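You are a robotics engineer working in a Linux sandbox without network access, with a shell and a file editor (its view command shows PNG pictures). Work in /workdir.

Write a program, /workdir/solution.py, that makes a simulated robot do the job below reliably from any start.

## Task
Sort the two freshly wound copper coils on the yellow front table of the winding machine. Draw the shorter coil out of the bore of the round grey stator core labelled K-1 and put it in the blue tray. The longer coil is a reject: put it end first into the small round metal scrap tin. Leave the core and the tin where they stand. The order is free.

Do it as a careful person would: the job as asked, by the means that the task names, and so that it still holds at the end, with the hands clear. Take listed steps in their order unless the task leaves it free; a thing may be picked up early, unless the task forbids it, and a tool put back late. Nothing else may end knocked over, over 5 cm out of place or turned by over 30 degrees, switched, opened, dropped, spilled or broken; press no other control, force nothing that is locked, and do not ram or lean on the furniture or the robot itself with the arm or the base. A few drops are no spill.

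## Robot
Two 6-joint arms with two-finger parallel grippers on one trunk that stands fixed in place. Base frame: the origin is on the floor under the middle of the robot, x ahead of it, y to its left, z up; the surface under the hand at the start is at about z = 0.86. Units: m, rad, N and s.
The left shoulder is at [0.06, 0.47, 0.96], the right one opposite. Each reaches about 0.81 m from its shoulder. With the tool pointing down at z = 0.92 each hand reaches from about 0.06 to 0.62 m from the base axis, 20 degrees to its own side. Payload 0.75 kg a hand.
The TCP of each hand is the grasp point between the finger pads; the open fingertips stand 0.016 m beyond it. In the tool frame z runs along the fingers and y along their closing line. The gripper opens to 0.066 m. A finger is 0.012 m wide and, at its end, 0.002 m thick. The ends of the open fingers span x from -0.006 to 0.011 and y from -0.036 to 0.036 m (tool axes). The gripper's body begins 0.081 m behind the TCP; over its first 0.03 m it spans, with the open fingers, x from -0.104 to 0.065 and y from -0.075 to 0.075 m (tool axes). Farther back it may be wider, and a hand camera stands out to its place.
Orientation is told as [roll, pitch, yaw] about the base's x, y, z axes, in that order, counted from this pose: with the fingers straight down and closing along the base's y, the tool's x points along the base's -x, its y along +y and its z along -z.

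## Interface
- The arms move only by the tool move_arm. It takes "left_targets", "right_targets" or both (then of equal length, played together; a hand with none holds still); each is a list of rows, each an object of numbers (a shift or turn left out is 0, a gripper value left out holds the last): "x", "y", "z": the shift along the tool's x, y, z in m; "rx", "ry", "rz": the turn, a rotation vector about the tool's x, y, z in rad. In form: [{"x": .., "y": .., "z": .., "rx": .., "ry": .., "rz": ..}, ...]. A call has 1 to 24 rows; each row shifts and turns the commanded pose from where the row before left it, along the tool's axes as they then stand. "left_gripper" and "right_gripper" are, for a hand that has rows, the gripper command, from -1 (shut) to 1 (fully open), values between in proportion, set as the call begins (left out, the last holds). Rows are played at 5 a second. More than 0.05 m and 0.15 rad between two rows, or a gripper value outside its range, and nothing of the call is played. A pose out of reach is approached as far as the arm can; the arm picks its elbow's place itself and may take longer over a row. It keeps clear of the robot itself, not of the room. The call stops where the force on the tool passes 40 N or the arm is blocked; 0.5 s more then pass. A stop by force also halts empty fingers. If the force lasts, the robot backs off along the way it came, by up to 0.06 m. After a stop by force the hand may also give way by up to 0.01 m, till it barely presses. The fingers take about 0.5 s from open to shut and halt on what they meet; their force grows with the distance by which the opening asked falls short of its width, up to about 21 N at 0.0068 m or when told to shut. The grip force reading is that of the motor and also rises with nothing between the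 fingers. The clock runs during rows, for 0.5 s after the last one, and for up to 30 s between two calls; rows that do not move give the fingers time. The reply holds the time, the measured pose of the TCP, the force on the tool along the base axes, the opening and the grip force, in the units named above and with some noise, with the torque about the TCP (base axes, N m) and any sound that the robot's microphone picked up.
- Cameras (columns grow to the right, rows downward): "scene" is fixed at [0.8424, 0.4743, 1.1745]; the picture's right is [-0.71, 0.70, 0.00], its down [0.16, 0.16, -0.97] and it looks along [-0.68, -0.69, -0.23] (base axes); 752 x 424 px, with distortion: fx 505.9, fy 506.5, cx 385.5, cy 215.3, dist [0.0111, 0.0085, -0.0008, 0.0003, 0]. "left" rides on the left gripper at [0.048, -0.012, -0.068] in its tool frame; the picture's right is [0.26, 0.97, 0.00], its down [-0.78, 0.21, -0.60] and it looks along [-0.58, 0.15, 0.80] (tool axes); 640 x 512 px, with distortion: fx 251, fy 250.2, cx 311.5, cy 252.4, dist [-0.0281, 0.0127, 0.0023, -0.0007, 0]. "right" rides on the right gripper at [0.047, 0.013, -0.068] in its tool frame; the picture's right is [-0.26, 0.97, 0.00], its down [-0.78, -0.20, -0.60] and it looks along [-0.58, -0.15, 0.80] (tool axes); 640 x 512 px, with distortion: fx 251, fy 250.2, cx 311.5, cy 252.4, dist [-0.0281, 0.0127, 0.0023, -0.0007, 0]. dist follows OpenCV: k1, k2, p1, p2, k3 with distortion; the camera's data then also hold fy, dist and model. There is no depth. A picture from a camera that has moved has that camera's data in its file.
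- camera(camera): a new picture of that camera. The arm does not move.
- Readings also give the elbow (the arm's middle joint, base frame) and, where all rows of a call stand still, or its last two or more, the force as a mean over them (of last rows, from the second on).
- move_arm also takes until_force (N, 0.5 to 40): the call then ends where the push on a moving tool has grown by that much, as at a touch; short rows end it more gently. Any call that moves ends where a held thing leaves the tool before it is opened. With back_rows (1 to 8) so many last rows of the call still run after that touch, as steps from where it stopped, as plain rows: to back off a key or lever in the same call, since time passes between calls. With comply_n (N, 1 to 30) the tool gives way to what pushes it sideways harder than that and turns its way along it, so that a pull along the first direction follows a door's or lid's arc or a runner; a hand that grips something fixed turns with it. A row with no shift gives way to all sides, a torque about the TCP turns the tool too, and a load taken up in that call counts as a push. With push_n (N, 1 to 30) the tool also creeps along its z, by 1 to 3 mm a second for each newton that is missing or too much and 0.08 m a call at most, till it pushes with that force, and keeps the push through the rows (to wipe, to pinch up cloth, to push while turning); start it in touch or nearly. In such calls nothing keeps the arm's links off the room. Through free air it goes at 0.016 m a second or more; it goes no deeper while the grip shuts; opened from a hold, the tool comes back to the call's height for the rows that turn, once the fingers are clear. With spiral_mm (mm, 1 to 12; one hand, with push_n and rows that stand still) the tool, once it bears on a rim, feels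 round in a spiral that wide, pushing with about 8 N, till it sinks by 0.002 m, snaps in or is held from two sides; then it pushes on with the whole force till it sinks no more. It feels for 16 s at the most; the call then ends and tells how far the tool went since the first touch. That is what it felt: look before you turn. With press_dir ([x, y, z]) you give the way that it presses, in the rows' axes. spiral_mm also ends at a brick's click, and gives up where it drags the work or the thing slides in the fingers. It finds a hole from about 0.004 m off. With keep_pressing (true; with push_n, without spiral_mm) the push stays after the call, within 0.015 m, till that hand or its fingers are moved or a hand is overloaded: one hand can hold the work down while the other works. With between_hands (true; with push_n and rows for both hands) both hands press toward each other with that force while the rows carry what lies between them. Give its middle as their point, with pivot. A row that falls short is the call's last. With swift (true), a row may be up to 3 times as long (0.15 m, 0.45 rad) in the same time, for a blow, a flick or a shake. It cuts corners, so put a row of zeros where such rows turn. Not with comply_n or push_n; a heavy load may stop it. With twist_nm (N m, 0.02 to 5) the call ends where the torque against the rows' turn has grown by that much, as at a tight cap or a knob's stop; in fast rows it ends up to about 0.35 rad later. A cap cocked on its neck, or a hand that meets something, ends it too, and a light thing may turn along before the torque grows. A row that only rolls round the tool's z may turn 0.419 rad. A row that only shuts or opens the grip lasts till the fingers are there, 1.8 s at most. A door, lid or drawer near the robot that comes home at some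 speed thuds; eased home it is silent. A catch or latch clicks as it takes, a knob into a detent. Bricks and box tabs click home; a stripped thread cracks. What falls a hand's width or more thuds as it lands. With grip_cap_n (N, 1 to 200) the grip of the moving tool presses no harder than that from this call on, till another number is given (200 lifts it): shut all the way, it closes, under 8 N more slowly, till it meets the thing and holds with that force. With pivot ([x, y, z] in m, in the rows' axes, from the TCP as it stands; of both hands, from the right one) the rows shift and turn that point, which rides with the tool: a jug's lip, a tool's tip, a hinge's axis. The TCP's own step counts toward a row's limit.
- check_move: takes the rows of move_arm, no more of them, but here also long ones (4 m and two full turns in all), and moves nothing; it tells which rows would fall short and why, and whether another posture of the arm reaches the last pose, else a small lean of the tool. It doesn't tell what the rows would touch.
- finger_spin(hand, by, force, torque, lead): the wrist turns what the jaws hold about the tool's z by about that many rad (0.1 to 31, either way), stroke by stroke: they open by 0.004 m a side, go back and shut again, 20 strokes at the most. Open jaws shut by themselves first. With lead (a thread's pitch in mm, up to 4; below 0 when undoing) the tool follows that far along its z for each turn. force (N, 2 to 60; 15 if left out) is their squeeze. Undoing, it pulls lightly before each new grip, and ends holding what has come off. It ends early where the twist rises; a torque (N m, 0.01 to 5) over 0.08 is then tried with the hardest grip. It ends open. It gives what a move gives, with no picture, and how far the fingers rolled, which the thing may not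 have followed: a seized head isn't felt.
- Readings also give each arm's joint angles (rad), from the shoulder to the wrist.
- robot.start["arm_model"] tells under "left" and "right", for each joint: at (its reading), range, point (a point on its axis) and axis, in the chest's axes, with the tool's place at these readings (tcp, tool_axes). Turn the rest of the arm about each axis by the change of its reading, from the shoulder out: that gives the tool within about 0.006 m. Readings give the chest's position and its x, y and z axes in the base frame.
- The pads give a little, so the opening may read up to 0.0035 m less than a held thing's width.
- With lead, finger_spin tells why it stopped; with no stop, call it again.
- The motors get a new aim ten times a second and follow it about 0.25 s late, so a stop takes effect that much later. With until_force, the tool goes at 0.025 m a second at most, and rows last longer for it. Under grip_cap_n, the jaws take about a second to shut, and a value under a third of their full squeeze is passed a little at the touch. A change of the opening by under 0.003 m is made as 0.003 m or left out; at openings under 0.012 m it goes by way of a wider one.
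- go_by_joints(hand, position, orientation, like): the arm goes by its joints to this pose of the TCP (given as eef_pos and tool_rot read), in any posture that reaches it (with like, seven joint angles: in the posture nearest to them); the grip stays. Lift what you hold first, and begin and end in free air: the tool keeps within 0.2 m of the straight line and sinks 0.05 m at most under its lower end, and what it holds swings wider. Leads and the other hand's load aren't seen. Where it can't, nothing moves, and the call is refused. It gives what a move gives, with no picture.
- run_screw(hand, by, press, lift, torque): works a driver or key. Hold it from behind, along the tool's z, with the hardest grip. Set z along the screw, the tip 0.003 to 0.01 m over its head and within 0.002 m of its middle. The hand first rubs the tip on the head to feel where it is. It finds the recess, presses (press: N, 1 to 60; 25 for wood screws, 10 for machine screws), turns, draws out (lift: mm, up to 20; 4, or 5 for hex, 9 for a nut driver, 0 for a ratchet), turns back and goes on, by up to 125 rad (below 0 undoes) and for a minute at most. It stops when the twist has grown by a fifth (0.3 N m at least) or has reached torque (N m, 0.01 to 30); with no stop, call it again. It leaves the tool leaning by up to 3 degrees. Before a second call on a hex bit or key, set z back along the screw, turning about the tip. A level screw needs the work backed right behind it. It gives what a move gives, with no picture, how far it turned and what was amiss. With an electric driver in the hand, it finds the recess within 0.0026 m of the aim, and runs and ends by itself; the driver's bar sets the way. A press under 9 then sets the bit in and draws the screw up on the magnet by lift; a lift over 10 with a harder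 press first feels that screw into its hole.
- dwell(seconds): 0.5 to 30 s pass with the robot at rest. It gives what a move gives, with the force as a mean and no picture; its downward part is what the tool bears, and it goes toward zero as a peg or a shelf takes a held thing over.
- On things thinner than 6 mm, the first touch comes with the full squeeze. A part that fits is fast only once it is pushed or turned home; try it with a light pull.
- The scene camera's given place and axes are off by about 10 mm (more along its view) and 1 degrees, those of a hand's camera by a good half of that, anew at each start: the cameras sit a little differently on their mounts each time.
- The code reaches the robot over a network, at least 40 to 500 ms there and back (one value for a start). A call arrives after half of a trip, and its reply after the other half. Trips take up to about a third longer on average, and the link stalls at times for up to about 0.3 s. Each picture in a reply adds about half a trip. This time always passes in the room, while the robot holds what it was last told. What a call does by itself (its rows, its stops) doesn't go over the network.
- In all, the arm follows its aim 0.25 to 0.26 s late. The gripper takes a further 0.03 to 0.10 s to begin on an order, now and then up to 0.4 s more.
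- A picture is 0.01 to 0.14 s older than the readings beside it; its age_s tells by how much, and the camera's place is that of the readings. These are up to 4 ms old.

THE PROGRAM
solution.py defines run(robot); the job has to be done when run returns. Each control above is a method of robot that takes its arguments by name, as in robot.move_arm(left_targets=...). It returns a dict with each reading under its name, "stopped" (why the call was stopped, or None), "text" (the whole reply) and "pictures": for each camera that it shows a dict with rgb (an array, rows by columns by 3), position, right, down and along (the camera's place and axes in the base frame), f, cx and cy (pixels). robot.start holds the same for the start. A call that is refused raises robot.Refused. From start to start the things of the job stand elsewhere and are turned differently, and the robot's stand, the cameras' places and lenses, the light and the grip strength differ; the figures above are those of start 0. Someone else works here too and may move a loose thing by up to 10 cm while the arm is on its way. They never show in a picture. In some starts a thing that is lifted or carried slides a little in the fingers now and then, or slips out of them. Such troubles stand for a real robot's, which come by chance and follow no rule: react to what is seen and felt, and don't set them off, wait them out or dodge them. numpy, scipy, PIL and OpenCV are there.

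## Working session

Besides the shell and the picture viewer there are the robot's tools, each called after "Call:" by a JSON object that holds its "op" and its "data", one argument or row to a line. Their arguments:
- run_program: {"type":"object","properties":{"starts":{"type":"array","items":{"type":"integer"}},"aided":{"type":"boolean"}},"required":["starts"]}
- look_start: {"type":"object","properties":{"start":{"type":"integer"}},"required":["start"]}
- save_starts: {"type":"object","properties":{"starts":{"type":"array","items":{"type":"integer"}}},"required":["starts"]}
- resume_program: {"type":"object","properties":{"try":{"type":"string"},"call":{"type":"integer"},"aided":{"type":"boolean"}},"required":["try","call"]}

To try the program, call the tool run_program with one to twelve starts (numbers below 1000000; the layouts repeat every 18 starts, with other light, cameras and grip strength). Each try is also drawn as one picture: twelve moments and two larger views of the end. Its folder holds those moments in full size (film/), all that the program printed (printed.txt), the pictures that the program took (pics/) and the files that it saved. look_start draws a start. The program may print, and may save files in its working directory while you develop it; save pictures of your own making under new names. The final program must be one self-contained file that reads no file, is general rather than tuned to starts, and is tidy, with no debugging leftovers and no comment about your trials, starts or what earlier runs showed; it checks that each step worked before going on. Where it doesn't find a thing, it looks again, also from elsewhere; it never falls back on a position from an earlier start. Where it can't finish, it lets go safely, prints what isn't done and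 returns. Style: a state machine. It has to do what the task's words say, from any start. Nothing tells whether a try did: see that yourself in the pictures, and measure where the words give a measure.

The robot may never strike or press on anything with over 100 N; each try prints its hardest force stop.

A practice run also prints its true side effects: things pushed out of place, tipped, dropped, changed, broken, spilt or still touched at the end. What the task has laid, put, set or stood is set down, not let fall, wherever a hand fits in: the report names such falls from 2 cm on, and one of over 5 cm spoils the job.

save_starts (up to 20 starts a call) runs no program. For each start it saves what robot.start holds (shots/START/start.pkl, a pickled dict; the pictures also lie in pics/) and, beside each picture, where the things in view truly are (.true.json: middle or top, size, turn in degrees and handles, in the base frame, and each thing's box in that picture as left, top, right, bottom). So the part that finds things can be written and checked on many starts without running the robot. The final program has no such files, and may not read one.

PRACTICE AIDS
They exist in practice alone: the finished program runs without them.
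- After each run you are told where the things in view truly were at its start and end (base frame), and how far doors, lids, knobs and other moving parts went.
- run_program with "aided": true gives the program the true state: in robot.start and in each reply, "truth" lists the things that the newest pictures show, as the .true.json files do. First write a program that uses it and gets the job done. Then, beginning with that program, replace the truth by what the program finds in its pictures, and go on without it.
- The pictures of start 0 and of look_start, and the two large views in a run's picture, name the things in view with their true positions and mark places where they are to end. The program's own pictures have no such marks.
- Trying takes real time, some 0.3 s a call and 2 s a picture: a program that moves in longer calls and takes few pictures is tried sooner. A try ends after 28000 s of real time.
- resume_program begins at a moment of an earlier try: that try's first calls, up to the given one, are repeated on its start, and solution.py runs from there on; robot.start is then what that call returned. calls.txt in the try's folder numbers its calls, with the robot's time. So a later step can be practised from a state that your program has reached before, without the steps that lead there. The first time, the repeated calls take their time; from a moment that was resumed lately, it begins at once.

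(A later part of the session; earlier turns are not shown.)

```bash
cd /workdir/dev && cat p1_base.py p2_coils.py
```

```text
"""Sort the two copper coils: the short one from the core into the tray, the long one end first into the tin.

The hand cameras find the things and, from their outlines, calibrate the arms. Grasps and
placings are chosen from candidates by reach and clearance. A state machine runs the job.
"""
from dataclasses import dataclass, replace

import cv2
import numpy as np
from scipy.linalg import block_diag
from scipy.optimize import least_squares
from scipy.spatial import ConvexHull
from scipy.spatial.transform import Rotation

# Sizes of the things, in m.
TABLE_Z = 0.86
FLOOR = 0.003
CORE_R, CORE_H, BORE_R = 0.055, 0.04, 0.025
TIN_R, TIN_H = 0.04, 0.055
TRAY_HALF, TRAY_H, TRAY_CORNER = np.array([0.095, 0.065]), 0.028, 0.015
COIL_R = 0.018
COIL_LENGTH = {'short': 0.072, 'long': 0.098}
TOP = {'core': TABLE_Z + CORE_H, 'tin': TABLE_Z + TIN_H, 'tray': TABLE_Z + TRAY_H}
WALL = {'core': CORE_R - BORE_R, 'tin': 0.002, 'tray': 0.005}
GOAL = {'short': 'tray', 'long': 'tin'}

# The coil that stands in the core or tin: its name, the height of its top, and its greatest radius and length from above.
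SUNK = {'core': ('short', TABLE_Z + 0.055, 0.039, 0.066), 'tin': ('long', TABLE_Z + 0.07, 0.066, 0.09)}

# The near corner of the machine's control panel, from the core's middle, and the height of its knobs.
PANEL = np.array([0.15, -0.35, TABLE_Z + 0.075])

# The part of the table that is searched, as a map seen from above.
CELL = 0.002
MAP = np.stack(np.meshgrid(np.arange(0.14, 0.76, CELL), np.arange(-0.46, 0.42, CELL), indexing='ij'), -1)

# The hand, in tool axes. FINGERTIP is the outline that the hand camera sees, y outward from the pad.
FULL_OPENING = 0.066
PAD = np.array([0.002, 0.0, 0.008])
FINGERTIP = np.array([[0.0124, 0.0116, -0.008], [0.0078, 0.0003, 0.016],
                      [-0.0019, 0.0, 0.015], [-0.0101, 0.0021, -0.008]])
# Sections of a finger (z, least x, greatest x, thickness) and boxes round the rest of the hand (x, y and z ranges).
FINGER = np.array([[0.016, -0.002, 0.008, 0.002], [-0.008, -0.010, 0.0125, 0.012],
                   [-0.048, -0.025, 0.025, 0.027], [-0.081, -0.022, 0.022, 0.030]])
HAND_BODY = [[(-0.022, 0.03), (-0.075, 0.075), (-0.115, -0.081)], [(-0.104, -0.03), (-0.025, 0.025), (-0.135, -0.098)],
             [(0.045, 0.063), (-0.02, 0.02), (-0.085, -0.070)], [(-0.04, 0.04), (-0.04, 0.04), (-0.2, -0.115)]]

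HOVER = 0.075
GRIP_RANGE = (0.024, 0.046)
EMPTY_OPENING = 0.005
RELEASE_OPENING = 0.048
MAX_TRIES, MAX_SETBACKS, MAX_GLIMPSES = 6, 3, 4
OVERLOOK = np.array([-0.04, 0.0, 0.16])
PARK = np.array([0.24, 0.32, 1.08])
LOOKOUTS = {'left': [(0.38, 0.06, 1.05), (0.46, 0.20, 1.05), (0.32, -0.03, 1.05)],
            'right': [(0.38, -0.15, 1.05), (0.48, -0.24, 1.05), (0.33, -0.02, 1.05)]}
STILL = {'x': 0.0}

# How far a joint trails its command when it moves up and when it moves down, in rad.
LAG_UP = np.array([0.003, 0.011, 0.010, 0.002, 0.003, 0.003])
LAG_DOWN = np.array([-0.003, -0.023, -0.009, -0.002, -0.007, -0.003])

# Expected errors of an arm: joint offsets, base shift, tool turn, and a part that drifts with the posture.
DRIFT_SIGMA = np.array([0.002] * 3 + [0.009] * 3)
ARM_SIGMA = np.r_[np.radians([1.2, 1.0, 1.0, 3.0, 2.0, 2.0]), [0.004] * 3, [0.008] * 3, DRIFT_SIGMA]

UP = np.array([0.0, 0.0, 1.0])
TOOL_DOWN = np.diag([-1.0, 1.0, -1.0])


# ---------------------------------------------------------------- geometry

def rot(v):
    return cv2.Rodrigues(np.asarray(v, float))[0]


def rotvec(m):
    return Rotation.from_matrix(m).as_rotvec()


def unit(v):
    return v / np.maximum(np.linalg.norm(v, axis=-1, keepdims=True), 1e-12)


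def ramp(x, zero, one):
    return np.clip((x - zero) / (one - zero), 0, 1)


def wrap(angle, period=2 * np.pi):
    return (angle + period / 2) % period - period / 2


def level(angle):
    return np.array([np.cos(angle), np.sin(angle), 0.0])


def heading_of(v):
    return np.arctan2(v[1], v[0])


def tool_axes(heading, tilt, flipped):
    """Fingers leaning by tilt toward heading. The hand camera is on the lower side, or on the upper if flipped."""
    return rot(UP * heading) @ rot([0, -tilt, 0]) @ TOOL_DOWN @ rot(UP * np.pi * flipped)


LOOK_DOWN = tool_axes(0, 0.5, True)


def box_distance(xy, half, corner):
    """Signed distance from the outline of a rectangle with round corners."""
    d = np.abs(xy) - half + corner
    return np.linalg.norm(np.maximum(d, 0), axis=-1) + np.minimum(d.max(-1), 0) - corner


def side_distance(name, xy, place):
    """Signed distance, seen from above, from the outline of the core, tin or tray at place (x, y, yaw)."""
    if name == 'tray':
        return box_distance((xy - place[:2]) @ rot(UP * place[2])[:2, :2], TRAY_HALF, TRAY_CORNER)
    return np.linalg.norm(xy - place[:2], axis=-1) - (CORE_R if name == 'core' else TIN_R)


def solid(a, b):
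    """Signed distance from a body that is bounded in two ways, at right angles, with signed distances a and b."""
    return np.hypot(np.maximum(a, 0), np.maximum(b, 0)) + np.minimum(np.maximum(a, b), 0)


def ground(xy, places):
    """The height of the table, or of the core, tin or tray where they stand."""
    z = np.full(xy.shape[:-1], TABLE_Z)
    for name, place in places.items():
        d = side_distance(name, xy, place)
        z = np.where(d < 0, np.where(d > -WALL[name], TOP[name], TABLE_Z + FLOOR), z)
    return z


def top_outline(name, place):
    """Points on the upper outer edge of the core, tin or tray, and the outward directions there."""
    if name == 'tray':
        points, outward = [], []
        for k in range(4):
            turn = rot(UP * k * np.pi / 2)
            a, b = TRAY_HALF[::-1] if k % 2 else TRAY_HALF
            t = np.arange(TRAY_CORNER - b, b - TRAY_CORNER, 0.006)
            points.append(a * turn[:, 0] + t[:, None] * turn[:, 1])
            outward.append(np.tile(turn[:, 0], (len(t), 1)))
        points, outward = np.vstack(points), np.vstack(outward)
    else:
        a = np.linspace(0, 2 * np.pi, 72, endpoint=False)
        outward = np.c_[np.cos(a), np.sin(a), 0 * a]
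        points = outward * (CORE_R if name == 'core' else TIN_R)
    turn = rot(UP * place[2])
    return points @ turn.T + np.r_[place[:2], TOP[name]], outward @ turn.T


# ---------------------------------------------------------------- pictures

def sample(image, px, outside=0.0):
    px = np.asarray(px, np.float32)
    grid = px.reshape(-1, px.shape[-2], 2)
    return cv2.remap(image, grid, None, cv2.INTER_LINEAR, borderValue=outside).reshape(px.shape[:-1])


def find_edges(image, px, normal, reach):
    """Offsets along the normals at which the image rises most steeply, and by how much it rises."""
    steps = np.arange(-reach - 1.5, reach + 1.51, 0.25)
    profile = sample(image, px[:, None] + steps[None, :, None] * normal[:, None], np.nan)
    rise = np.nan_to_num(profile[:, 12:] - profile[:, :-12])
    near = np.abs(np.arange(rise.shape[1]) - rise.argmax(1)[:, None]) <= 6
    weight = near * np.maximum(rise - 0.6 * rise.max(1, keepdims=True), 0) + 1e-9
    return weight @ steps[6:-6] / weight.sum(1), rise.max(1)


class View:
    """A picture with its colour classes, its lens and the camera's place."""

    def __init__(self, picture):
        self.pos = np.array(picture['position'], float)
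        self.axes = Rotation.from_matrix(np.array([picture[k] for k in ('right', 'down', 'along')]).T).as_matrix()
        self.focal = np.array([picture['f'], picture.get('fy', picture['f'])])
        self.centre = np.array([picture['cx'], picture['cy']])
        self.dist = np.array(picture.get('dist', np.zeros(5)), float)

        rgb = cv2.GaussianBlur(np.asarray(picture['rgb'], np.float32) / 255, (0, 0), 0.7)
        hue, sat, self.value = cv2.split(cv2.cvtColor(rgb, cv2.COLOR_RGB2HSV))
        r, g, b = cv2.split(rgb)
        table = (hue > 38) & (hue < 68) & (sat > 0.55) & (self.value > 0.4)
        table_hue = np.median(hue[table]) if table.sum() > 2000 else 48.0
        warmth = (np.minimum(r, g) - b) / (self.value + 0.03)
        self.lack_of_blue = 1 - b
        orange = (hue < min(table_hue - 12, 37)) & (sat > 0.3) & (r - g > 0.07)
        wire_on_blue = ((hue < 15) | (hue > 280)) & (sat > 0.17) & (r - g > 0.04)
        self.copper = (orange | wire_on_blue).astype(np.float32)
        self.blue = ramp((b - r) / (self.value + 0.03), 0.28, 0.40) * ((hue > 200) & (hue < 245) & (self.value > 0.15))
        self.yellow = ramp(warmth, 0.12, 0.32) * ((hue > 30) & (hue < 75)) * (1 - self.copper)
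        green = ramp((g - np.maximum(r, b)) / (self.value + 0.03), 0.07, 0.14)
        self.grey = ramp(warmth, 0.26, 0.10) * ramp(self.value, 0.15, 0.27) * (1 - self.blue) * (1 - self.copper) * (1 - green)
        self.clear = np.ones_like(self.value)

    def pixels(self, points):
        """Pixels of points that are given in the camera's own axes."""
        xy = np.clip(points[..., :2] / np.maximum(points[..., 2:], 1e-4), -3, 3)
        x, y = xy[..., 0], xy[..., 1]
        k1, k2, p1, p2, k3 = self.dist
        r2 = x * x + y * y
        k = 1 + r2 * (k1 + r2 * (k2 + r2 * k3))
        bent = np.stack([x * k + 2 * p1 * x * y + p2 * (r2 + 2 * x * x),
                         y * k + p1 * (r2 + 2 * y * y) + 2 * p2 * x * y], -1)
        return bent * self.focal + self.centre

    def project(self, points):
        return self.pixels((points - self.pos) @ self.axes)

    def on_plane(self, px, point, normal=UP):
        """Where the rays through these pixels meet a plane."""
        lens = np.array([[self.focal[0], 0, self.centre[0]], [0, self.focal[1], self.centre[1]], [0, 0, 1]])
        xy = cv2.undistortPoints(np.asarray(px, float).reshape(-1, 1, 2), lens, self.dist)[:, 0]
        rays = np.c_[xy, np.ones(len(xy))] @ self.axes.T
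        return self.pos + rays * ((point - self.pos) @ normal / np.minimum(rays @ normal, -1e-3))[:, None]

    def from_above(self, z, *images):
        """The images laid out on the map at height z; what is hidden or seen at a grazing angle is zero."""
        points = np.dstack([MAP, np.full(MAP.shape[:2], z)])
        px, steep = self.project(points), unit(self.pos - points)[..., 2] > 0.38
        return [sample(image * self.clear, px) * steep for image in images]

    def hide_fingers(self, mount, opening):
        pos, axes = mount
        for side in (-1, 1):
            a, b, c, d = self.pixels(((FINGERTIP + [0, opening / 2, 0]) * [1, side, 1] - pos) @ axes)
            outer, inner = b + 900 * unit(a - b), c + 900 * unit(d - c)
            shape = np.array([outer, b, c, inner, outer + inner - b]).round().astype(np.int32)
            cv2.fillPoly(self.clear, [shape], 0)
            cv2.polylines(self.clear, [shape], True, 0, 7)


def locate_camera(view, mount, opening):
    """The hand camera's place in the tool frame from the fingertips in its picture, and the share of them that fits."""
    pos, axes = mount
    t = np.linspace(0.1, 0.9, 12)[:, None]
    edges = [(side, a, b) for side in (-1, 1)
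             for corners in [(FINGERTIP + [0, opening / 2, 0]) * [1, side, 1]] for a, b in zip(corners, corners[1:])]
    points = np.vstack([a + t * (b - a) for _, a, b in edges])
    ahead = np.vstack([a + (t + 0.01) * (b - a) for _, a, b in edges])
    sides = np.repeat([side for side, _, _ in edges], len(t))[:, None]
    light = np.minimum(view.value, 0.6)

    def outline(place):
        px = view.pixels((points - place) @ axes)
        return px, unit(view.pixels((ahead - place) @ axes) - px)[:, ::-1] * [-1, 1] * sides

    across, depth = np.arange(-0.016, 0.0161, 0.001), np.arange(-0.028, 0.0281, 0.002)
    places = pos + np.stack(np.meshgrid(across, across, depth), -1).reshape(-1, 3) @ axes.T
    px, normal = view.pixels((points - places[:, None]) @ axes), outline(pos)[1]
    contrast = sample(light, px + 4 * normal) - np.maximum(sample(light, px - 4 * normal, 1.0), 0.22)
    pos = places[contrast.mean(1).argmax()]
    for reach in (6, 3):
        px, normal = outline(pos)
        offset, rise = find_edges(light, px, normal, reach)
        seen, sure = px + offset[:, None] * normal, rise > 0.08
        fit = least_squares(lambda p: ((outline(p)[0] - seen) * normal).sum(1) * sure, pos, x_scale=0.003, loss='cauchy')
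        pos = fit.x
    return pos, np.mean(sure & (np.abs(fit.fun) < 1.5))


def spot(view, name):
    """Rough places (x, y, yaw) that may be the core, tin or tray: its colour within its outline, yellow around it."""
    free = 1 - view.copper
    body, yellow, seen = view.from_above(TOP[name], view.blue if name == 'tray' else view.grey, view.yellow, free)
    reach = 0.13 if name == 'tray' else 0.07
    g = np.arange(-reach, reach + CELL / 2, CELL)
    cells = np.stack(np.meshgrid(g, g, indexing='ij'), -1)

    def share(image, zone):
        zone = zone.astype(np.float32) / zone.sum()
        visible = cv2.filter2D(seen, -1, zone, borderType=cv2.BORDER_CONSTANT)
        return cv2.filter2D(image, -1, zone, borderType=cv2.BORDER_CONSTANT) / np.maximum(visible, 0.45)

    places = []
    for yaw in np.radians(np.arange(0, 180, 6)) if name == 'tray' else [0.0]:
        d = side_distance(name, cells, np.array([0, 0, yaw]))
        within, around = (d < -0.002) & (d > (-0.03 if name == 'tray' else -0.012)), (d > 0.002) & (d < 0.012)
        score = share(body - yellow, within) - share(body, around) + 0.3 * share(yellow, around)
        for _ in range(1 if name == 'tray' else 3):
            cell = np.unravel_index(score.argmax(), score.shape)
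            places.append((score[cell], np.r_[MAP[cell], yaw]))
            score[np.linalg.norm(MAP - MAP[cell], axis=-1) < 0.04] = 0
    places.sort(key=lambda item: -item[0])
    return [place for score, place in places[:1 if name == 'tray' else 3] if score > 0.5]


# ---------------------------------------------------------------- arms

class Arm:
    """Kinematics and readings of one arm. error holds its calibration, laid out as ARM_SIGMA."""

    def __init__(self, name, start):
        model = start['arm_model'][name]
        chest, origin = np.array(start['chest axes'], float).T, np.array(start['chest position'])
        self.name = name
        self.used = [i for i, axis in enumerate(model['axis']) if np.linalg.norm(axis) > 0.5]
        self.home = np.array(model['at'])[self.used]
        self.limits = np.array(model['range'])[self.used]
        self.points = np.array(model['point'])[self.used] @ chest.T + origin
        self.joint_axes = unit(np.array(model['axis'])[self.used] @ chest.T)
        self.tcp = chest @ model['tcp'] + origin
        self.tcp_axes = Rotation.from_matrix(chest @ np.array(model['tool_axes']).T).as_matrix()
        self.side = np.sign(self.points[0, 1])
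        self.error = np.zeros(len(ARM_SIGMA))
        self.read(start)
        self.command = self.q.copy()
        view = View(start['pictures'][name])
        self.mount = (self.tcp_axes.T @ (view.pos - self.tcp), self.tcp_axes.T @ view.axes)

    def read(self, reply):
        self.q = np.array(reply[self.name + '_joint angles'])[self.used]
< truncated lines 316-467 >
...ncatenate(list(found.values()))]
        information = block_diag(np.linalg.inv(self.cov), np.diag(np.tile([400.0, 400.0, 4.0], len(found))))
        active = np.r_[self.slot[arm.name], np.arange(n, len(prior))]
        outlines = [top_outline(name, np.zeros(3)) for name in found]
        owner = np.repeat(list(found), [len(points) for points, _ in outlines])

        def placed(x, part):
            return np.vstack([outline[part] @ rot(UP * yaw).T + np.array([px, py, 0]) * (part == 0)
                              for outline, (px, py, yaw) in zip(outlines, x[n:].reshape(-1, 3))])

        def pixels(x, shift=0.0):
            pos, axes = arm.camera(x[self.slot[arm.name]])
            return view.pixels((placed(x, 0) + shift - pos) @ axes)

        x = prior.copy()
        for reach in (10, 7, 5, 3, 3, 2):
            px, outward = pixels(x), placed(x, 1)
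            normal = unit(pixels(x, 1e-4 * np.cross(UP, outward)) - px)[:, ::-1] * [-1, 1]
            normal *= np.sign(((pixels(x, 1e-4 * outward) - px) * normal).sum(1))[:, None]
            offset, rise = find_edges(view.lack_of_blue, px, normal, reach)
            edge = px + offset[:, None] * normal
            against_sky = (owner != 'tray') | (((view.pos - placed(x, 0)) * outward).sum(1) < 0)
            visible = against_sky & (sample(view.clear * (1 - view.copper), px) > 0.9)
            sure = visible & (rise > 0.07) & (sample(view.yellow, edge + 3 * normal) > 0.3)
            weight = sure / (1 + (offset / (0.4 * reach)) ** 2) / 1.5 ** 2
            jacobian = np.zeros((len(px), len(x)))
            for i in active:
                jacobian[:, i] = ((pixels(x + 1e-5 * (np.arange(len(x)) == i)) - px) * normal).sum(1) / 1e-5
            cov = np.linalg.inv(information + jacobian.T @ (weight[:, None] * jacobian))
            step = cov @ (jacobian.T @ (weight * offset) - information @ (x - prior))
            x = x + step
        good = sure & (np.abs(offset - jacobian @ step) < 1.2)
        plausible = (x - prior)[:n] @ information[:n, :n] @ (x - prior)[:n] < 40
        fits = {}
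        for i, name in enumerate(found):
            mine, xy = owner == name, n + 3 * i + np.arange(2)
            pinned = np.linalg.eigvalsh(np.linalg.inv(cov)[np.ix_(xy, xy)])[0] > 0.002 ** -2
            fits[name] = plausible and pinned and good[mine].sum() >= max(22, 0.5 * visible[mine].sum())
        return x, cov, fits

    def _join(self, mean, cov, names):
        """Tie each new place to the old one unless the thing has moved; then the new places take over."""
        n = len(self.mean)
        new = {name: n + 3 * i + np.arange(3) for i, name in enumerate(names)}

        def difference(name):
            rows = (np.eye(len(mean))[new[name]] - np.eye(len(mean))[self.slot[name]])[:3 if name == 'tray' else 2]
            change = wrap(rows @ mean, np.pi)
            spread = rows @ cov @ rows.T + np.diag([0.0012, 0.0012, 0.01][:len(rows)]) ** 2
            return change @ np.linalg.solve(spread, change), rows, change, spread

        for name in sorted(set(names) & set(self.places), key=lambda name: difference(name)[0]):
            surprise, rows, change, spread = difference(name)
            if surprise < 16:
                gain = cov @ rows.T @ np.linalg.inv(spread)
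                mean, cov = mean - gain @ change, cov - gain @ spread @ gain.T
        keep = np.arange(n)
        for name in names:
            keep[self.slot[name]] = new[name]
        self.mean, self.cov = mean[keep], cov[np.ix_(keep, keep)]

    def _gone(self, view, name):
        """Whether the picture shows bare table where the thing should be."""
        points, outward = top_outline(name, self.places[name])
        px = view.project(points - 0.015 * outward)
        seen = sample(view.clear * (1 - view.copper), px)
        steep = (view.pos[2] - TOP[name]) > 0.3 * np.linalg.norm(view.pos[:2] - self.places[name][:2])
        return steep and seen.mean() > 0.3 and (sample(view.yellow, px) * seen).sum() > 0.5 * seen.sum()


# ---------------------------------------------------------------- coils

@dataclass
class Coil:
    """A coil: its middle, the way to one end (the lower, if it stands), and what it is in or on."""
    name: str
    centre: np.ndarray
    axis: np.ndarray
    where: str

    @property
    def upright(self):
        return self.where in SUNK

    @property
    def by_its_tip(self):
        """For a held coil: whether it has slid so far that the pads only have its very end."""
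        return abs((PAD - self.centre) @ self.axis) > COIL_LENGTH[self.name] / 2 - 0.006

    def spine(self, inset=0.0, n=9):
        half = COIL_LENGTH[self.name] / 2 - inset
        return self.centre + np.linspace(-half, half, n)[:, None] * self.axis

    def points(self):
        u, v = np.linalg.svd(self.axis[None])[2][1:]
        a = np.linspace(0, 2 * np.pi, 12, endpoint=False)[:, None]
        return (self.spine()[:, None] + COIL_R * (np.cos(a) * u + np.sin(a) * v)).reshape(-1, 3)

    def distance(self, points):
        along = (points - self.centre) @ self.axis
        across = np.linalg.norm(points - self.centre - along[..., None] * self.axis, axis=-1)
        return solid(across - COIL_R, np.abs(along) - COIL_LENGTH[self.name] / 2)

    def gripped(self, pos, axes):
        """The coil in the axes of a tool at this pose, once the fingers have centred it."""
        return Coil(self.name, (self.centre - pos) @ axes * [1, 0, 1], unit(self.axis @ axes * [1, 0, 1]), 'hand')

    def carried(self, pos, axes):
        return Coil(self.name, pos + axes @ self.centre, axes @ self.axis, 'hand')


def copper_contours(view):
    """The contours, in pixels, of the patches of copper, the largest first."""
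    mask = cv2.morphologyEx((view.copper * view.clear).astype(np.uint8), cv2.MORPH_CLOSE, np.ones((5, 5)))
    mask = cv2.morphologyEx(mask, cv2.MORPH_OPEN, np.ones((3, 3)))
    contours = cv2.findContours(mask, cv2.RETR_EXTERNAL, cv2.CHAIN_APPROX_NONE)[0]
    return sorted((c[:, 0] for c in contours), key=cv2.contourArea, reverse=True)


def copper_patches(view):
    """The convex outlines of the patches that neither the fingers nor the picture's edge cut."""
    free = cv2.erode(view.clear, np.ones((5, 5)), borderValue=0)
    return [cv2.convexHull(c)[:, 0] for c in copper_contours(view) if len(c) > 60 and sample(free, c).mean() > 0.95]


def on_map(point):
    return (point[:2] > MAP[0, 0]).all() and (point[:2] < MAP[-1, -1]).all()


def glimpses(view, coils):
    """The spots on the table where bright copper shows that belongs to none of these coils."""
    patches = [c for c in copper_contours(view) if cv2.contourArea(c) > 100 and sample(view.value, c).mean() > 0.22]
    spots = [view.on_plane(c.mean(0), UP * (TABLE_Z + COIL_R))[0] for c in patches]
    return [spot for spot in spots if on_map(spot) and all(coil.distance(spot) > 0.025 for coil in coils)]


def in_sight(view, points, places):
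    """Whether the camera looks steeply at each point, past the fingers and the walls of core, tin and tray."""
    rays = unit(view.pos - points)
    seen = (rays[:, 2] > 0.65) & (sample(view.clear, view.project(points)) > 0.5)
    for name, place in places.items():
        rise = TOP[name] - points[:, 2]
        at_rim = points[:, :2] + rays[:, :2] * (rise / np.maximum(rays[:, 2], 0.1))[:, None]
        below, above = side_distance(name, points[:, :2], place), side_distance(name, at_rim, place)
        seen &= (rise < 0) | np.where(below < 0, above < -WALL[name], above > 0)
    return seen


def footprint(view, outline, point, normal, half_height):
    """The outline, seen from above, of a body that reaches half_height to both sides of a plane and fills this patch."""
    low, high = (view.on_plane(outline, point + h * normal, normal) - h * normal for h in (-half_height, half_height))
    area, shape = cv2.intersectConvexConvex(*(cv2.convexHull(1000 * p[:, :2].astype(np.float32)) for p in (low, high)))
    return shape[:, 0] / 1000 if area > 300 else None


def extent(shape, direction):
    """The middle and the size of a shape along a level direction."""
    d = shape @ direction[:2]
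    return (d.max(0) + d.min(0)) / 2, d.max(0) - d.min(0)


def strip(shape):
    """The middle, direction, length and width of the narrowest strip round a shape."""
    yaws = np.radians(np.arange(-90, 90, 0.5))
    along = level(yaws[extent(shape, np.array([-np.sin(yaws), np.cos(yaws)]))[1].argmin()])
    aside = np.cross(UP, along)
    (a, length), (b, width) = extent(shape, along), extent(shape, aside)
    return a * along + b * aside, along, length, width


def sunk_coil(view, outline, where, place):
    """The coil, if this patch shows one that stands in the core's bore or in the tin."""
    name, top_z, reach, longest = SUNK[where]
    shape = footprint(view, outline, UP * (top_z - 0.003), UP, 0.003)
    if shape is None:
        return None
    shape = shape - place[:2]
    middle, along, length, width = strip(shape)
    if np.linalg.norm(shape, axis=1).max() > reach or np.linalg.norm(middle) > reach / 2 or length > longest or width < 0.025:
        return None
    toward = unit(middle) if np.linalg.norm(middle) > 0.005 else along * np.copysign(1, along @ middle)
    aside = np.cross(UP, toward)
    offset = max((shape @ toward[:2]).max() - COIL_R - 0.001, 0.004)
    top = np.r_[place[:2], top_z] + offset * toward + extent(shape, aside)[0] * aside
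    axis = unit(np.r_[place[:2], TOP[where] - 0.025] - top)
    return Coil(name, top + axis * (COIL_LENGTH[name] / 2 - 0.010), axis, where)


def lying_coil(view, outline, places):
    """The coil, if this patch shows one that lies on the table, in the tray or on top of a thing."""
    centre, normal = UP * (TABLE_Z + COIL_R), UP
    slopes = np.tan(np.radians(np.arange(-45, 46, 3)))
    for _ in range(3):
        shape = footprint(view, outline, centre, normal, 0.008)
        if shape is None:
            return None
        centre, along, length, width = strip(shape)
        aside, s = np.cross(UP, along), np.linspace(-0.38, 0.38, 41) * length
        under = centre + s[:, None, None] * along + np.array([[-0.007], [0], [0.007]]) * aside
        heights = (ground(under[..., :2], places).max(1) - slopes[:, None] * s).max(1) + COIL_R * np.hypot(1, slopes)
        centre[2], axis = heights.min(), unit(along + UP * slopes[heights.argmin()])
        normal = np.cross(axis, aside)
    length /= axis @ along
    around = view.project(centre + np.outer([1, 1, -1, -1], axis) * length / 4 + np.outer([1, -1, 1, -1], aside) * 0.03)
    on_table = sample(np.maximum(view.yellow, view.blue), around).sum() > 0.9 or centre[2] > TOP['tray']
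    bright = sample(view.value, view.project(centre + s[:, None] * axis)).mean() > 0.25
    if not (on_table and bright and 0.024 < width < 0.054 and 0.044 < length < 0.118):
        return None
    return Coil(min(COIL_LENGTH, key=lambda name: abs(COIL_LENGTH[name] - length)), centre, axis, 'table')


def find_coils(view, places):
    """The coils that this picture shows whole, by name."""
    coils = {}
    for outline in copper_patches(view):
        sunk = [sunk_coil(view, outline, where, places[where]) for where in SUNK if where in places]
        coil = next(filter(None, sunk), None) or lying_coil(view, outline, places)
        if coil is None or not on_map(coil.centre):
            continue
        if coil.where == 'table' and 'tray' in places:
            if side_distance('tray', coil.spine(0.005)[:, :2], places['tray']).max() < 0:
                coil.where = 'tray'
        if in_sight(view, coil.spine()[:1] if coil.upright else coil.spine(-0.004) + 0.01 * UP, places).all():
            coils[coil.name] = coil
    return coils


def copper_share(view, coil, places):
    """The share of the coil's place that shows copper, or None if that place cannot be seen."""
    points = coil.centre + 0.75 * (coil.points() - coil.centre)
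    seen = in_sight(view, points, places)
    return np.mean(sample(copper_map(view), view.project(points) / 2)[seen] > 0) if seen.mean() > 0.4 else None


def copper_map(view):
    """At half size: 1 within copper patches, -1 where something else shows, nearly 0 behind the fingers."""
    mask = cv2.morphologyEx(view.copper.astype(np.uint8), cv2.MORPH_OPEN, np.ones((2, 2)))
    mask = cv2.morphologyEx(mask, cv2.MORPH_CLOSE, cv2.getStructuringElement(cv2.MORPH_ELLIPSE, (9, 9)))
    cv2.drawContours(mask, cv2.findContours(mask, cv2.RETR_EXTERNAL, cv2.CHAIN_APPROX_SIMPLE)[0], -1, 1, -1)
    return np.where(mask, 1, -0.1 - 0.9 * view.clear).astype(np.float32)[::2, ::2]


class Load:
    """The held coil, in tool axes. Its shape is carved from a first picture and then followed as it slides or turns."""

    def __init__(self, coil, view, mount):
        self.coil, self.mount = coil, mount
        half = COIL_LENGTH[coil.name] / 2 - (0.008 if coil.name == 'short' else 0)
        g = np.linspace(-0.019, 0.019, 20)
        block = np.stack(np.meshgrid(g * 0.9, g, np.linspace(-half, half, 50)), -1).reshape(-1, 3)
        block = block[box_distance(block[:, :2], np.array([0.0175, 0.0195]), 0.011) < 0]
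        kept = block[sample(copper_map(view), self.pixels(view, block, self.seat())) > 0]
        block = kept if len(kept) > 0.5 * len(block) else block
        self.shape = block[ConvexHull(block).vertices]

    def seat(self):
        """The coil's turn about the closing line, and the pads' place across and along it."""
        angle = np.arctan2(self.coil.axis[0], self.coil.axis[2])
        return np.r_[angle, ((PAD - self.coil.centre) @ rot([0, angle, 0]))[::2]]

    def pixels(self, view, points, seat):
        points = PAD + (points - [seat[1], 0, seat[2]]) @ rot([0, seat[0], 0]).T
        return view.pixels((points - self.mount[0]) @ self.mount[1]) / 2

    def follow(self, view):
        """Fit the shape to a new picture; the seat changes only if another one fits clearly better."""
        copper, old = copper_map(view), self.seat()

        def score(seat):
            hull = cv2.convexHull(np.round(16 * self.pixels(view, self.shape, seat)).astype(np.int32))
            mask = cv2.fillConvexPoly(np.zeros(copper.shape, np.uint8), hull, 1, shift=4)
            return cv2.mean(copper, mask)[0] * cv2.countNonZero(mask) - np.linalg.norm((seat - old) * [200, 15e3, 15e3])

        def grid(middle, steps, counts):
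            return middle + steps * np.stack(np.meshgrid(*(np.arange(-n, n + 1) for n in counts)), -1).reshape(-1, 3)

        steps = np.array([0.14, 0.005, 0.005])
        seats = sorted(grid(old, steps, (11, 2, 4)), key=score)[-4:] + [old]
        for scale in (0.5, 0.25, 0.12):
            seats = [max(grid(seat, scale * steps, (2, 1, 1)), key=score) for seat in seats]
        seat = max(seats, key=score)
        if score(seat) > max(score(old) + 150, 1000):
            turn = rot([0, seat[0], 0])
            self.coil = replace(self.coil, centre=PAD - turn @ [seat[1], 0, seat[2]], axis=turn[:, 2])
```

```bash
cd /workdir/dev && sed -n 305,475p p1_base.py
```

```text
        self.tcp = chest @ model['tcp'] + origin
        self.tcp_axes = Rotation.from_matrix(chest @ np.array(model['tool_axes']).T).as_matrix()
        self.side = np.sign(self.points[0, 1])
        self.error = np.zeros(len(ARM_SIGMA))
        self.read(start)
        self.command = self.q.copy()
        view = View(start['pictures'][name])
        self.mount = (self.tcp_axes.T @ (view.pos - self.tcp), self.tcp_axes.T @ view.axes)

    def read(self, reply):
        self.q = np.array(reply[self.name + '_joint angles'])[self.used]
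        self.opening = reply[self.name + '_opening']

    def chain(self, q):
        """The TCP, the tool's axes, and the point and axis of each joint, without calibration."""
        turn, shift, points, axes = np.eye(3), np.zeros(3), [], []
        for angle, point, axis in zip(q - self.home, self.points, self.joint_axes):
            points.append(turn @ point + shift)
            axes.append(turn @ axis)
            turn = turn @ rot(axis * angle)
            shift = points[-1] - turn @ point
        return turn @ self.tcp + shift, turn @ self.tcp_axes, np.array(points), np.array(axes)

    def pose(self, q=None, error=None):
        """Where the tool truly is at these joint readings."""
        e = self.error if error is None else error
        pos, axes = self.chain((self.q if q is None else q) + e[:6])[:2]
        return pos + e[6:9] + e[12:15], rot(e[15:18]) @ axes @ rot(e[9:12])

    def camera(self, error=None):
        pos, axes = self.pose(error=error)
        return pos + axes @ self.mount[0], axes @ self.mount[1]

    def solve(self, pos, axes, seed, least_room=0.0):
        """Joint readings near seed that bring the tool to this pose, or None."""
        e = self.error
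        pos, axes = pos - e[6:9] - e[12:15], rot(-e[15:18]) @ axes @ rot(-e[9:12])
        q = seed + e[:6]
        for _ in range(30):
            at, turned, points, joint_axes = self.chain(q)
            miss = np.r_[pos - at, 0.2 * rotvec(axes @ turned.T)]
            if np.linalg.norm(miss) < 2e-4:
                q = q - e[:6]
                q[3:] = wrap(q[3:])
                return q if self.room(q) > least_room else None
            jacobian = np.r_[np.cross(joint_axes, at - points).T, 0.2 * joint_axes.T]
            step = np.linalg.solve(jacobian.T @ jacobian + 1e-5 * np.eye(6), jacobian.T @ miss)
            q = q + step * min(1.0, 0.5 / np.abs(step).max())
        return None

    def room(self, q):
        """How far, in rad, these joints stay from their ends, from a stretched elbow and from a straight wrist."""
        return min((q - self.limits[:, 0]).min() - 0.06, (self.limits[:, 1] - q).min() - 0.06, q[2] - 0.4, q[4] - 0.2)

    def reach(self, pos, axes):
        """Joint readings for this pose with the elbow up and the wrist bent forward, or None."""
        wrist = pos - 0.2 * axes[:, 2] - self.points[0]
        seed = np.array([self.home[0], 0.2, 1.5, 0.0, 1.2, 0.0])
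        seed[0] += self.joint_axes[0, 2] * wrap(heading_of(wrist) - heading_of(self.tcp - self.points[0]))
        if np.linalg.norm(wrist[:2]) > 0.62:
            return None
        _, turned, _, joint_axes = self.chain(seed)
        forearm, pitch = joint_axes[3], joint_axes[4]
        wanted = unit(np.cross(forearm, axes[:, 2])) * np.sign(np.cross(forearm, turned[:, 2]) @ pitch)
        seed[3] = np.arctan2(np.cross(pitch, wanted) @ forearm, pitch @ wanted)
        _, turned, _, joint_axes = self.chain(seed)
        seed[5] = np.arctan2(np.cross(turned[:, 1], axes[:, 1]) @ joint_axes[5], turned[:, 1] @ axes[:, 1])
        return self.solve(pos, axes, seed)

    def line(self, q, pos, axes, step=0.015):
        """Joint readings along the straight way from q to this pose, or None."""
        start, start_axes = self.pose(q)
        turn = rotvec(axes @ start_axes.T)
        n = int(max(np.linalg.norm(pos - start) / step, np.linalg.norm(turn) / (5 * step))) + 1
        way = [q]
        for t in np.arange(1, n + 1) / n:
            q = self.solve(start + t * (pos - start), rot(t * turn) @ start_axes, q, min(self.room(way[0]), 0) - 0.03)
            if q is None or np.abs(q - way[-1]).max() > 0.6:
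                return None
            way.append(q)
        return way[1:]

    def sweep(self, q, goal, step=0.03):
        """Joint readings along the way from q to goal on which all joints turn evenly."""
        poses = [self.pose(q + t * (goal - q)) for t in np.linspace(0, 1, 9)]
        longest = max(max(np.linalg.norm(b[0] - a[0]) / step, np.linalg.norm(rotvec(a[1].T @ b[1])) / 0.11)
                      for a, b in zip(poses, poses[1:]))
        n = int(max(8 * longest, np.abs(goal - q).max() / 0.15)) + 1
        return [q + t * (goal - q) for t in np.arange(1, n + 1) / n]

    def rows(self, way):
        """The rows of move_arm for this way, with the commanded joints after each; they lead the joints by their lag."""
        rows, last, command = [], self.q, self.command
        lag = np.clip(command - last, 2 * LAG_DOWN, 2 * LAG_UP)
        for q in way:
            up, down = (np.maximum(lag, LAG_UP), np.minimum(lag, LAG_DOWN)) if len(way) == 1 else (LAG_UP, LAG_DOWN)
            lag = np.where(q - last > 0.002, up, np.where(q - last < -0.002, down, lag))
            (a, a_axes), (b, b_axes) = self.chain(command)[:2], self.chain(q + lag)[:2]
            parts = int(max(np.linalg.norm(b - a) / 0.045, np.linalg.norm(rotvec(a_axes.T @ b_axes)) / 0.135)) + 1
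            for joints in np.linspace(command, q + lag, parts + 1)[1:]:
                b, b_axes = self.chain(joints)[:2]
                values = np.r_[a_axes.T @ (b - a), rotvec(a_axes.T @ b_axes)]
                rows.append((dict(zip(('x', 'y', 'z', 'rx', 'ry', 'rz'), values.tolist())), joints))
                a, a_axes = b, b_axes
            last, command = q, q + lag
        return rows


# ---------------------------------------------------------------- calibration and the places of core, tin and tray

class Belief:
    """One Gaussian estimate of both arms' errors and of where the core, the tin and the tray stand."""

    def __init__(self, arms):
        n = len(ARM_SIGMA)
        self.arms = arms
        self.slot = {name: np.arange(n) + n * i for i, name in enumerate(arms)}
        self.slot.update({name: np.arange(3) + n * len(arms) + 3 * i for i, name in enumerate(TOP)})
        self.cov = np.diag(np.r_[np.tile(ARM_SIGMA, len(arms)), np.ones(3 * len(TOP))] ** 2)
        self.mean = np.zeros(len(self.cov))
        self.places = {}
        self.last_q = {name: arm.q for name, arm in arms.items()}

    def observe(self, arm, view):
        """Take in a picture of this arm's camera, put the view in its true place and return the names found in it."""
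        self._drift(arm)
        view.pos, view.axes = arm.camera(self.mean[self.slot[arm.name]])
        found = {}
        for name in TOP:
            for place in spot(view, name) + ([self.places[name]] if name in self.places else []):
                if self._vacant(name, place) and self._fit(arm, view, {name: place})[2][name]:
                    found[name] = place
                    break
        while found:
            mean, cov, fits = self._fit(arm, view, found)
            if all(fits.values()):
                self._join(mean, cov, list(found))
                break
            found = {name: place for name, place in found.items() if fits[name]}
        for name, each in self.arms.items():
            each.error = self.mean[self.slot[name]]
        view.pos, view.axes = arm.camera()
        self.places = {name: self.mean[self.slot[name]] for name in {*self.places, *found}
                       if name in found or not self._gone(view, name)}
        return set(found)

    def _vacant(self, name, place):
        """Whether no other thing is known to stand here; seen from low down, core and tin look alike."""
        return all(side_distance(other, place[:2], at) > 0.01 for other, at in self.places.items() if other != name)

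    def _drift(self, arm):
        keep = np.exp(-np.linalg.norm(arm.q - self.last_q[arm.name]) / 1.5 - 0.02)
        self.last_q[arm.name] = arm.q
        drift = self.slot[arm.name][-len(DRIFT_SIGMA):]
        self.mean[drift] *= keep
        self.cov[drift] *= keep
        self.cov[:, drift] *= keep
        self.cov[drift, drift] += (1 - keep ** 2) * DRIFT_SIGMA ** 2

    def _fit(self, arm, view, found):
        """Fit the arm's errors and new places of these things to their edges. Also tells which outlines fit."""
        n = len(self.mean)
        prior = np.r_[self.mean, np.concatenate(list(found.values()))]
        information = block_diag(np.linalg.inv(self.cov), np.diag(np.tile([400.0, 400.0, 4.0], len(found))))
        active = np.r_[self.slot[arm.name], np.arange(n, len(prior))]
        outlines = [top_outline(name, np.zeros(3)) for name in found]
        owner = np.repeat(list(found), [len(points) for points, _ in outlines])

        def placed(x, part):
            return np.vstack([outline[part] @ rot(UP * yaw).T + np.array([px, py, 0]) * (part == 0)
                              for outline, (px, py, yaw) in zip(outlines, x[n:].reshape(-1, 3))])
```

```bash
cd /workdir/dev && cat p3_plan.py
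```

```text
# ---------------------------------------------------------------- planning

@dataclass
class Pose:
    """A planned pose of a hand, the opening that goes with it, and the coil as it then sits in the tool frame."""
    arm: Arm
    pos: np.ndarray
    axes: np.ndarray
    opening: float
    held: Coil
    cost: float


def hand_points(opening):
    """Points on the fingers and on the body of the hand, in tool axes."""
    z = np.linspace(FINGER[0, 0], FINGER[-1, 0], 25)
    back, front, thickness = (np.interp(-z, -FINGER[:, 0], column) for column in FINGER.T[1:])
    fingers = [np.c_[back + t * (front - back), side * (opening / 2 + out * thickness), z]
               for t in (0, 0.33, 0.67, 1) for out in (0, 1) for side in (-1, 1)]
    body = [np.stack(np.meshgrid(*(np.linspace(a, b, 2 + int((b - a) / 0.025)) for a, b in box)), -1).reshape(-1, 3)
            for box in HAND_BODY]
    return np.vstack(fingers), np.vstack(body)


class Planner:
    """Chooses grasps, placings and ways by the arms' reach and by their clearance from what is on the table."""

    def __init__(self, places, coils, panel):
        self.places, self.coils, self.panel = places, coils, panel

    def wall_distance(self, points):
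        d = [solid(np.abs(side_distance(name, points[..., :2], place) + WALL[name] / 2) - WALL[name] / 2,
                   points[..., 2] - TOP[name]) for name, place in self.places.items()]
        beside_panel = np.maximum(self.panel[0] - points[..., 0], points[..., 1] - self.panel[1])
        return np.min(d + [solid(beside_panel, points[..., 2] - self.panel[2])], 0)

    def distance(self, points):
        return np.min([self.wall_distance(points)] + [coil.distance(points) for coil in self.coils], 0)

    def clearance(self, pos, axes, hand, held=None):
        """The least gap of the hand and of what it holds; the hand's body counts as larger than it is."""
        fingers, body = (pos + points @ axes.T for points in hand)
        gaps = [self.distance(fingers).min(), self.distance(body).min() - 0.005, body[:, 2].min() - TABLE_Z - 0.02]
        return min(gaps + ([self.distance(held.carried(pos, axes).points()).min()] if held else []))

    def strain(self, arm, pos, axes):
        """A cost for this pose, infinite out of reach. It is lower for a hand that already hovers over it."""
        low = arm.reach(pos, axes)
        high = None if low is None else arm.solve(pos + HOVER * UP, axes, low)
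        if high is None:
            return np.inf
        room, bend = min(arm.room(low), arm.room(high)), min(low[2], high[2])
        here, here_axes = arm.pose()
        hovering = np.linalg.norm(here[:2] - pos[:2]) < 0.04 and here[2] - pos[2] < HOVER + 0.02
        turn = min(3 * np.linalg.norm(rotvec(here_axes.T @ axes)), 1.5) if hovering else 1.5
        return 2 * ramp(room, 0.3, 0.0) ** 2 + 2 * ramp(bend, 1.2, 0.4) ** 2 + turn

    def grasp_poses(self, coil):
        """Poses that close on the coil near one end, each with the coil's axis toward its free end and a cost."""
        if coil.upright:
            grip = coil.centre - coil.axis * (COIL_LENGTH[coil.name] / 2 - 0.010)
            for skew in np.radians(np.arange(0, 360, 15)):
                for tilt in np.radians([20, 30, 40]):
                    heading = heading_of(coil.axis) + skew
                    axes = tool_axes(heading, tilt, True)
                    pos = grip - 0.006 * level(heading)
                    pos[2] = max(grip[2] - 0.006, TOP[coil.where] + 0.003 - (hand_points(0)[0] @ axes[2]).min())
                    yield pos, axes, coil.axis, min(8 * abs(np.sin(skew)), 4) + abs(tilt - 0.7)
            return
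        for axis in (coil.axis, -coil.axis):
            pos = coil.centre - 0.012 * axis * (coil.name == 'long') + 0.004 * UP
            for tilt in np.radians([10, 20, 30, 40]):
                for roll in np.radians([0, -10, 10]):
                    axes = rot(roll * axis) @ tool_axes(heading_of(axis), tilt + np.arcsin(axis[2]), True)
                    yield pos, axes, axis, 2 * abs(tilt - 0.52) + 4 * abs(roll)

    def grasps(self, coil, arms):
        """The possible grasps, the best first."""
        hands = {opening: hand_points(opening) for opening in (FULL_OPENING, 0.056, 0.048)}
        grasps = []
        for pos, axes, axis, cost in self.grasp_poses(coil):
            gaps = {opening: min(self.clearance(pos + h * UP, axes, hand) for h in (0, 0.015, 0.03))
                    for opening, hand in hands.items()}
            ample = 0.003 if coil.where == 'core' else 0.010
            costs = {opening: 3 * ramp(gap, ample, 0) ** 2 + 12 * ramp(gap, 0.002, -0.004) + 30 * (FULL_OPENING - opening)
                     for opening, gap in gaps.items()}
            opening = min(costs, key=costs.get)
            if gaps[opening] > -0.004:
                held = replace(coil, axis=axis).gripped(pos, axes)
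                grasps += [Pose(arm, pos, axes, opening, held, cost + costs[opening] + self.strain(arm, pos, axes))
                           for arm in arms]
        return sorted((grasp for grasp in grasps if grasp.cost < np.inf), key=lambda grasp: grasp.cost)

    def free_spot(self):
        """The spot on the table, before the panel and near the middle, that lies well away from all things."""
        x, y = np.meshgrid(self.panel[0] - np.arange(0.05, 0.17, 0.02), self.panel[1] + np.arange(0.08, 0.55, 0.02))
        spots = np.c_[x.ravel(), y.ravel(), np.full(x.size, TABLE_Z)]
        return spots[(np.minimum(self.distance(spots), 0.07) - 0.05 * np.abs(spots[:, 1])).argmax()]

    def placing_poses(self, held, goal):
        """Poses that stand the held coil in the tin or lay it in the tray or on the table, each with a cost."""
        target = self.free_spot() if goal == 'table' else np.r_[self.places[goal][:2], TABLE_Z + FLOOR]
        for heading in np.radians(np.arange(0, 360, 10)):
            for flipped in (False, True):
                for tilt in np.radians(np.arange(5, 81, 5)):
                    axes = tool_axes(heading, tilt, flipped)
                    coil = held.carried(np.zeros(3), axes)
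                    slope = np.arcsin(min(abs(coil.axis[2]), 1))
                    lowest = coil.points()[:, 2].min()
                    if goal == 'tin' and slope > np.radians(68):
                        middle = coil.centre + coil.axis * (lowest + TIN_H / 2 - coil.centre[2]) / coil.axis[2]
                        cost = 10 * (np.pi / 2 - slope) ** 2
                    elif goal != 'tin' and (slope < np.radians(33) or held.by_its_tip):
                        middle, cost = coil.centre, 5 * slope ** 2
                    else:
                        continue
                    yield target - np.r_[middle[:2], lowest], axes, cost

    def placing(self, arm, held, goal):
        """The best pose in which to let go of the held coil, or None. One that hangs by its tip is turned least."""
        hand, options, now = hand_points(RELEASE_OPENING), [], arm.pose()[1]
        for pos, axes, cost in self.placing_poses(held, goal):
            if held.by_its_tip:
                cost = 8 * np.linalg.norm(axes[2] - now[2]) + np.linalg.norm(axes - now)
            if np.linalg.norm(pos - 0.2 * axes[:, 2] - arm.points[0]) < 0.62:
                gaps = {rise: self.clearance(pos + rise * UP, axes, hand, held) for rise in (0.0, 0.004, 0.008, 0.012)}
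                costs = {rise: 4 * ramp(gap, 0.010, -0.002) ** 2 + 120 * rise for rise, gap in gaps.items()}
                rise = min(costs, key=costs.get)
                if gaps[rise] > 0:
                    options.append(Pose(arm, pos + rise * UP, axes, RELEASE_OPENING, held, cost + costs[rise]))
        best = None
        for option in sorted(options, key=lambda option: option.cost):
            if best and option.cost > best.cost:
                break
            option.cost += self.strain(arm, option.pos, option.axes)
            if option.cost < (best.cost if best else np.inf):
                best = option
        return best

    def grasp(self, coil, arms, goal):
        """The best grasp from which the same hand can also place the coil, or None."""
        best, placing_costs = None, {}
        for grasp in self.grasps(coil, arms):
            if best and grasp.cost > best.cost:
                break
            kind = (grasp.arm.name, round(10 * heading_of(grasp.held.axis[::2])))
            if kind not in placing_costs:
                placing = self.placing(grasp.arm, grasp.held, goal)
                placing_costs[kind] = placing.cost if placing else np.inf
            grasp.cost += placing_costs[kind]
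            if grasp.cost < (best.cost if best else np.inf):
                best = grasp
        return best

    def way(self, arm, pos, axes, held):
        """Joint readings along a way to this pose that passes over everything, or None."""
        here, here_axes = arm.pose()
        hand = hand_points(FULL_OPENING)
        for height in min(here[2], pos[2]) + np.arange(0, 0.2, 0.02):
            up = arm.line(arm.q, np.r_[here[:2], max(here[2], height)], here_axes)
            over = arm.reach(np.r_[pos[:2], max(pos[2], height)], axes)
            down = None if over is None else arm.line(over, pos, axes)
            if up and down:
                across = arm.sweep(up[-1], over)
                poses = [arm.pose(q) for q in across]
                if all(self.clearance(*pose, hand, held) > 0.018 and pose[0][2] > TABLE_Z + 0.08 for pose in poses):
                    return up[:len(up) * (height > here[2])] + across + down[:len(down) * (height > pos[2])]
        return None
```

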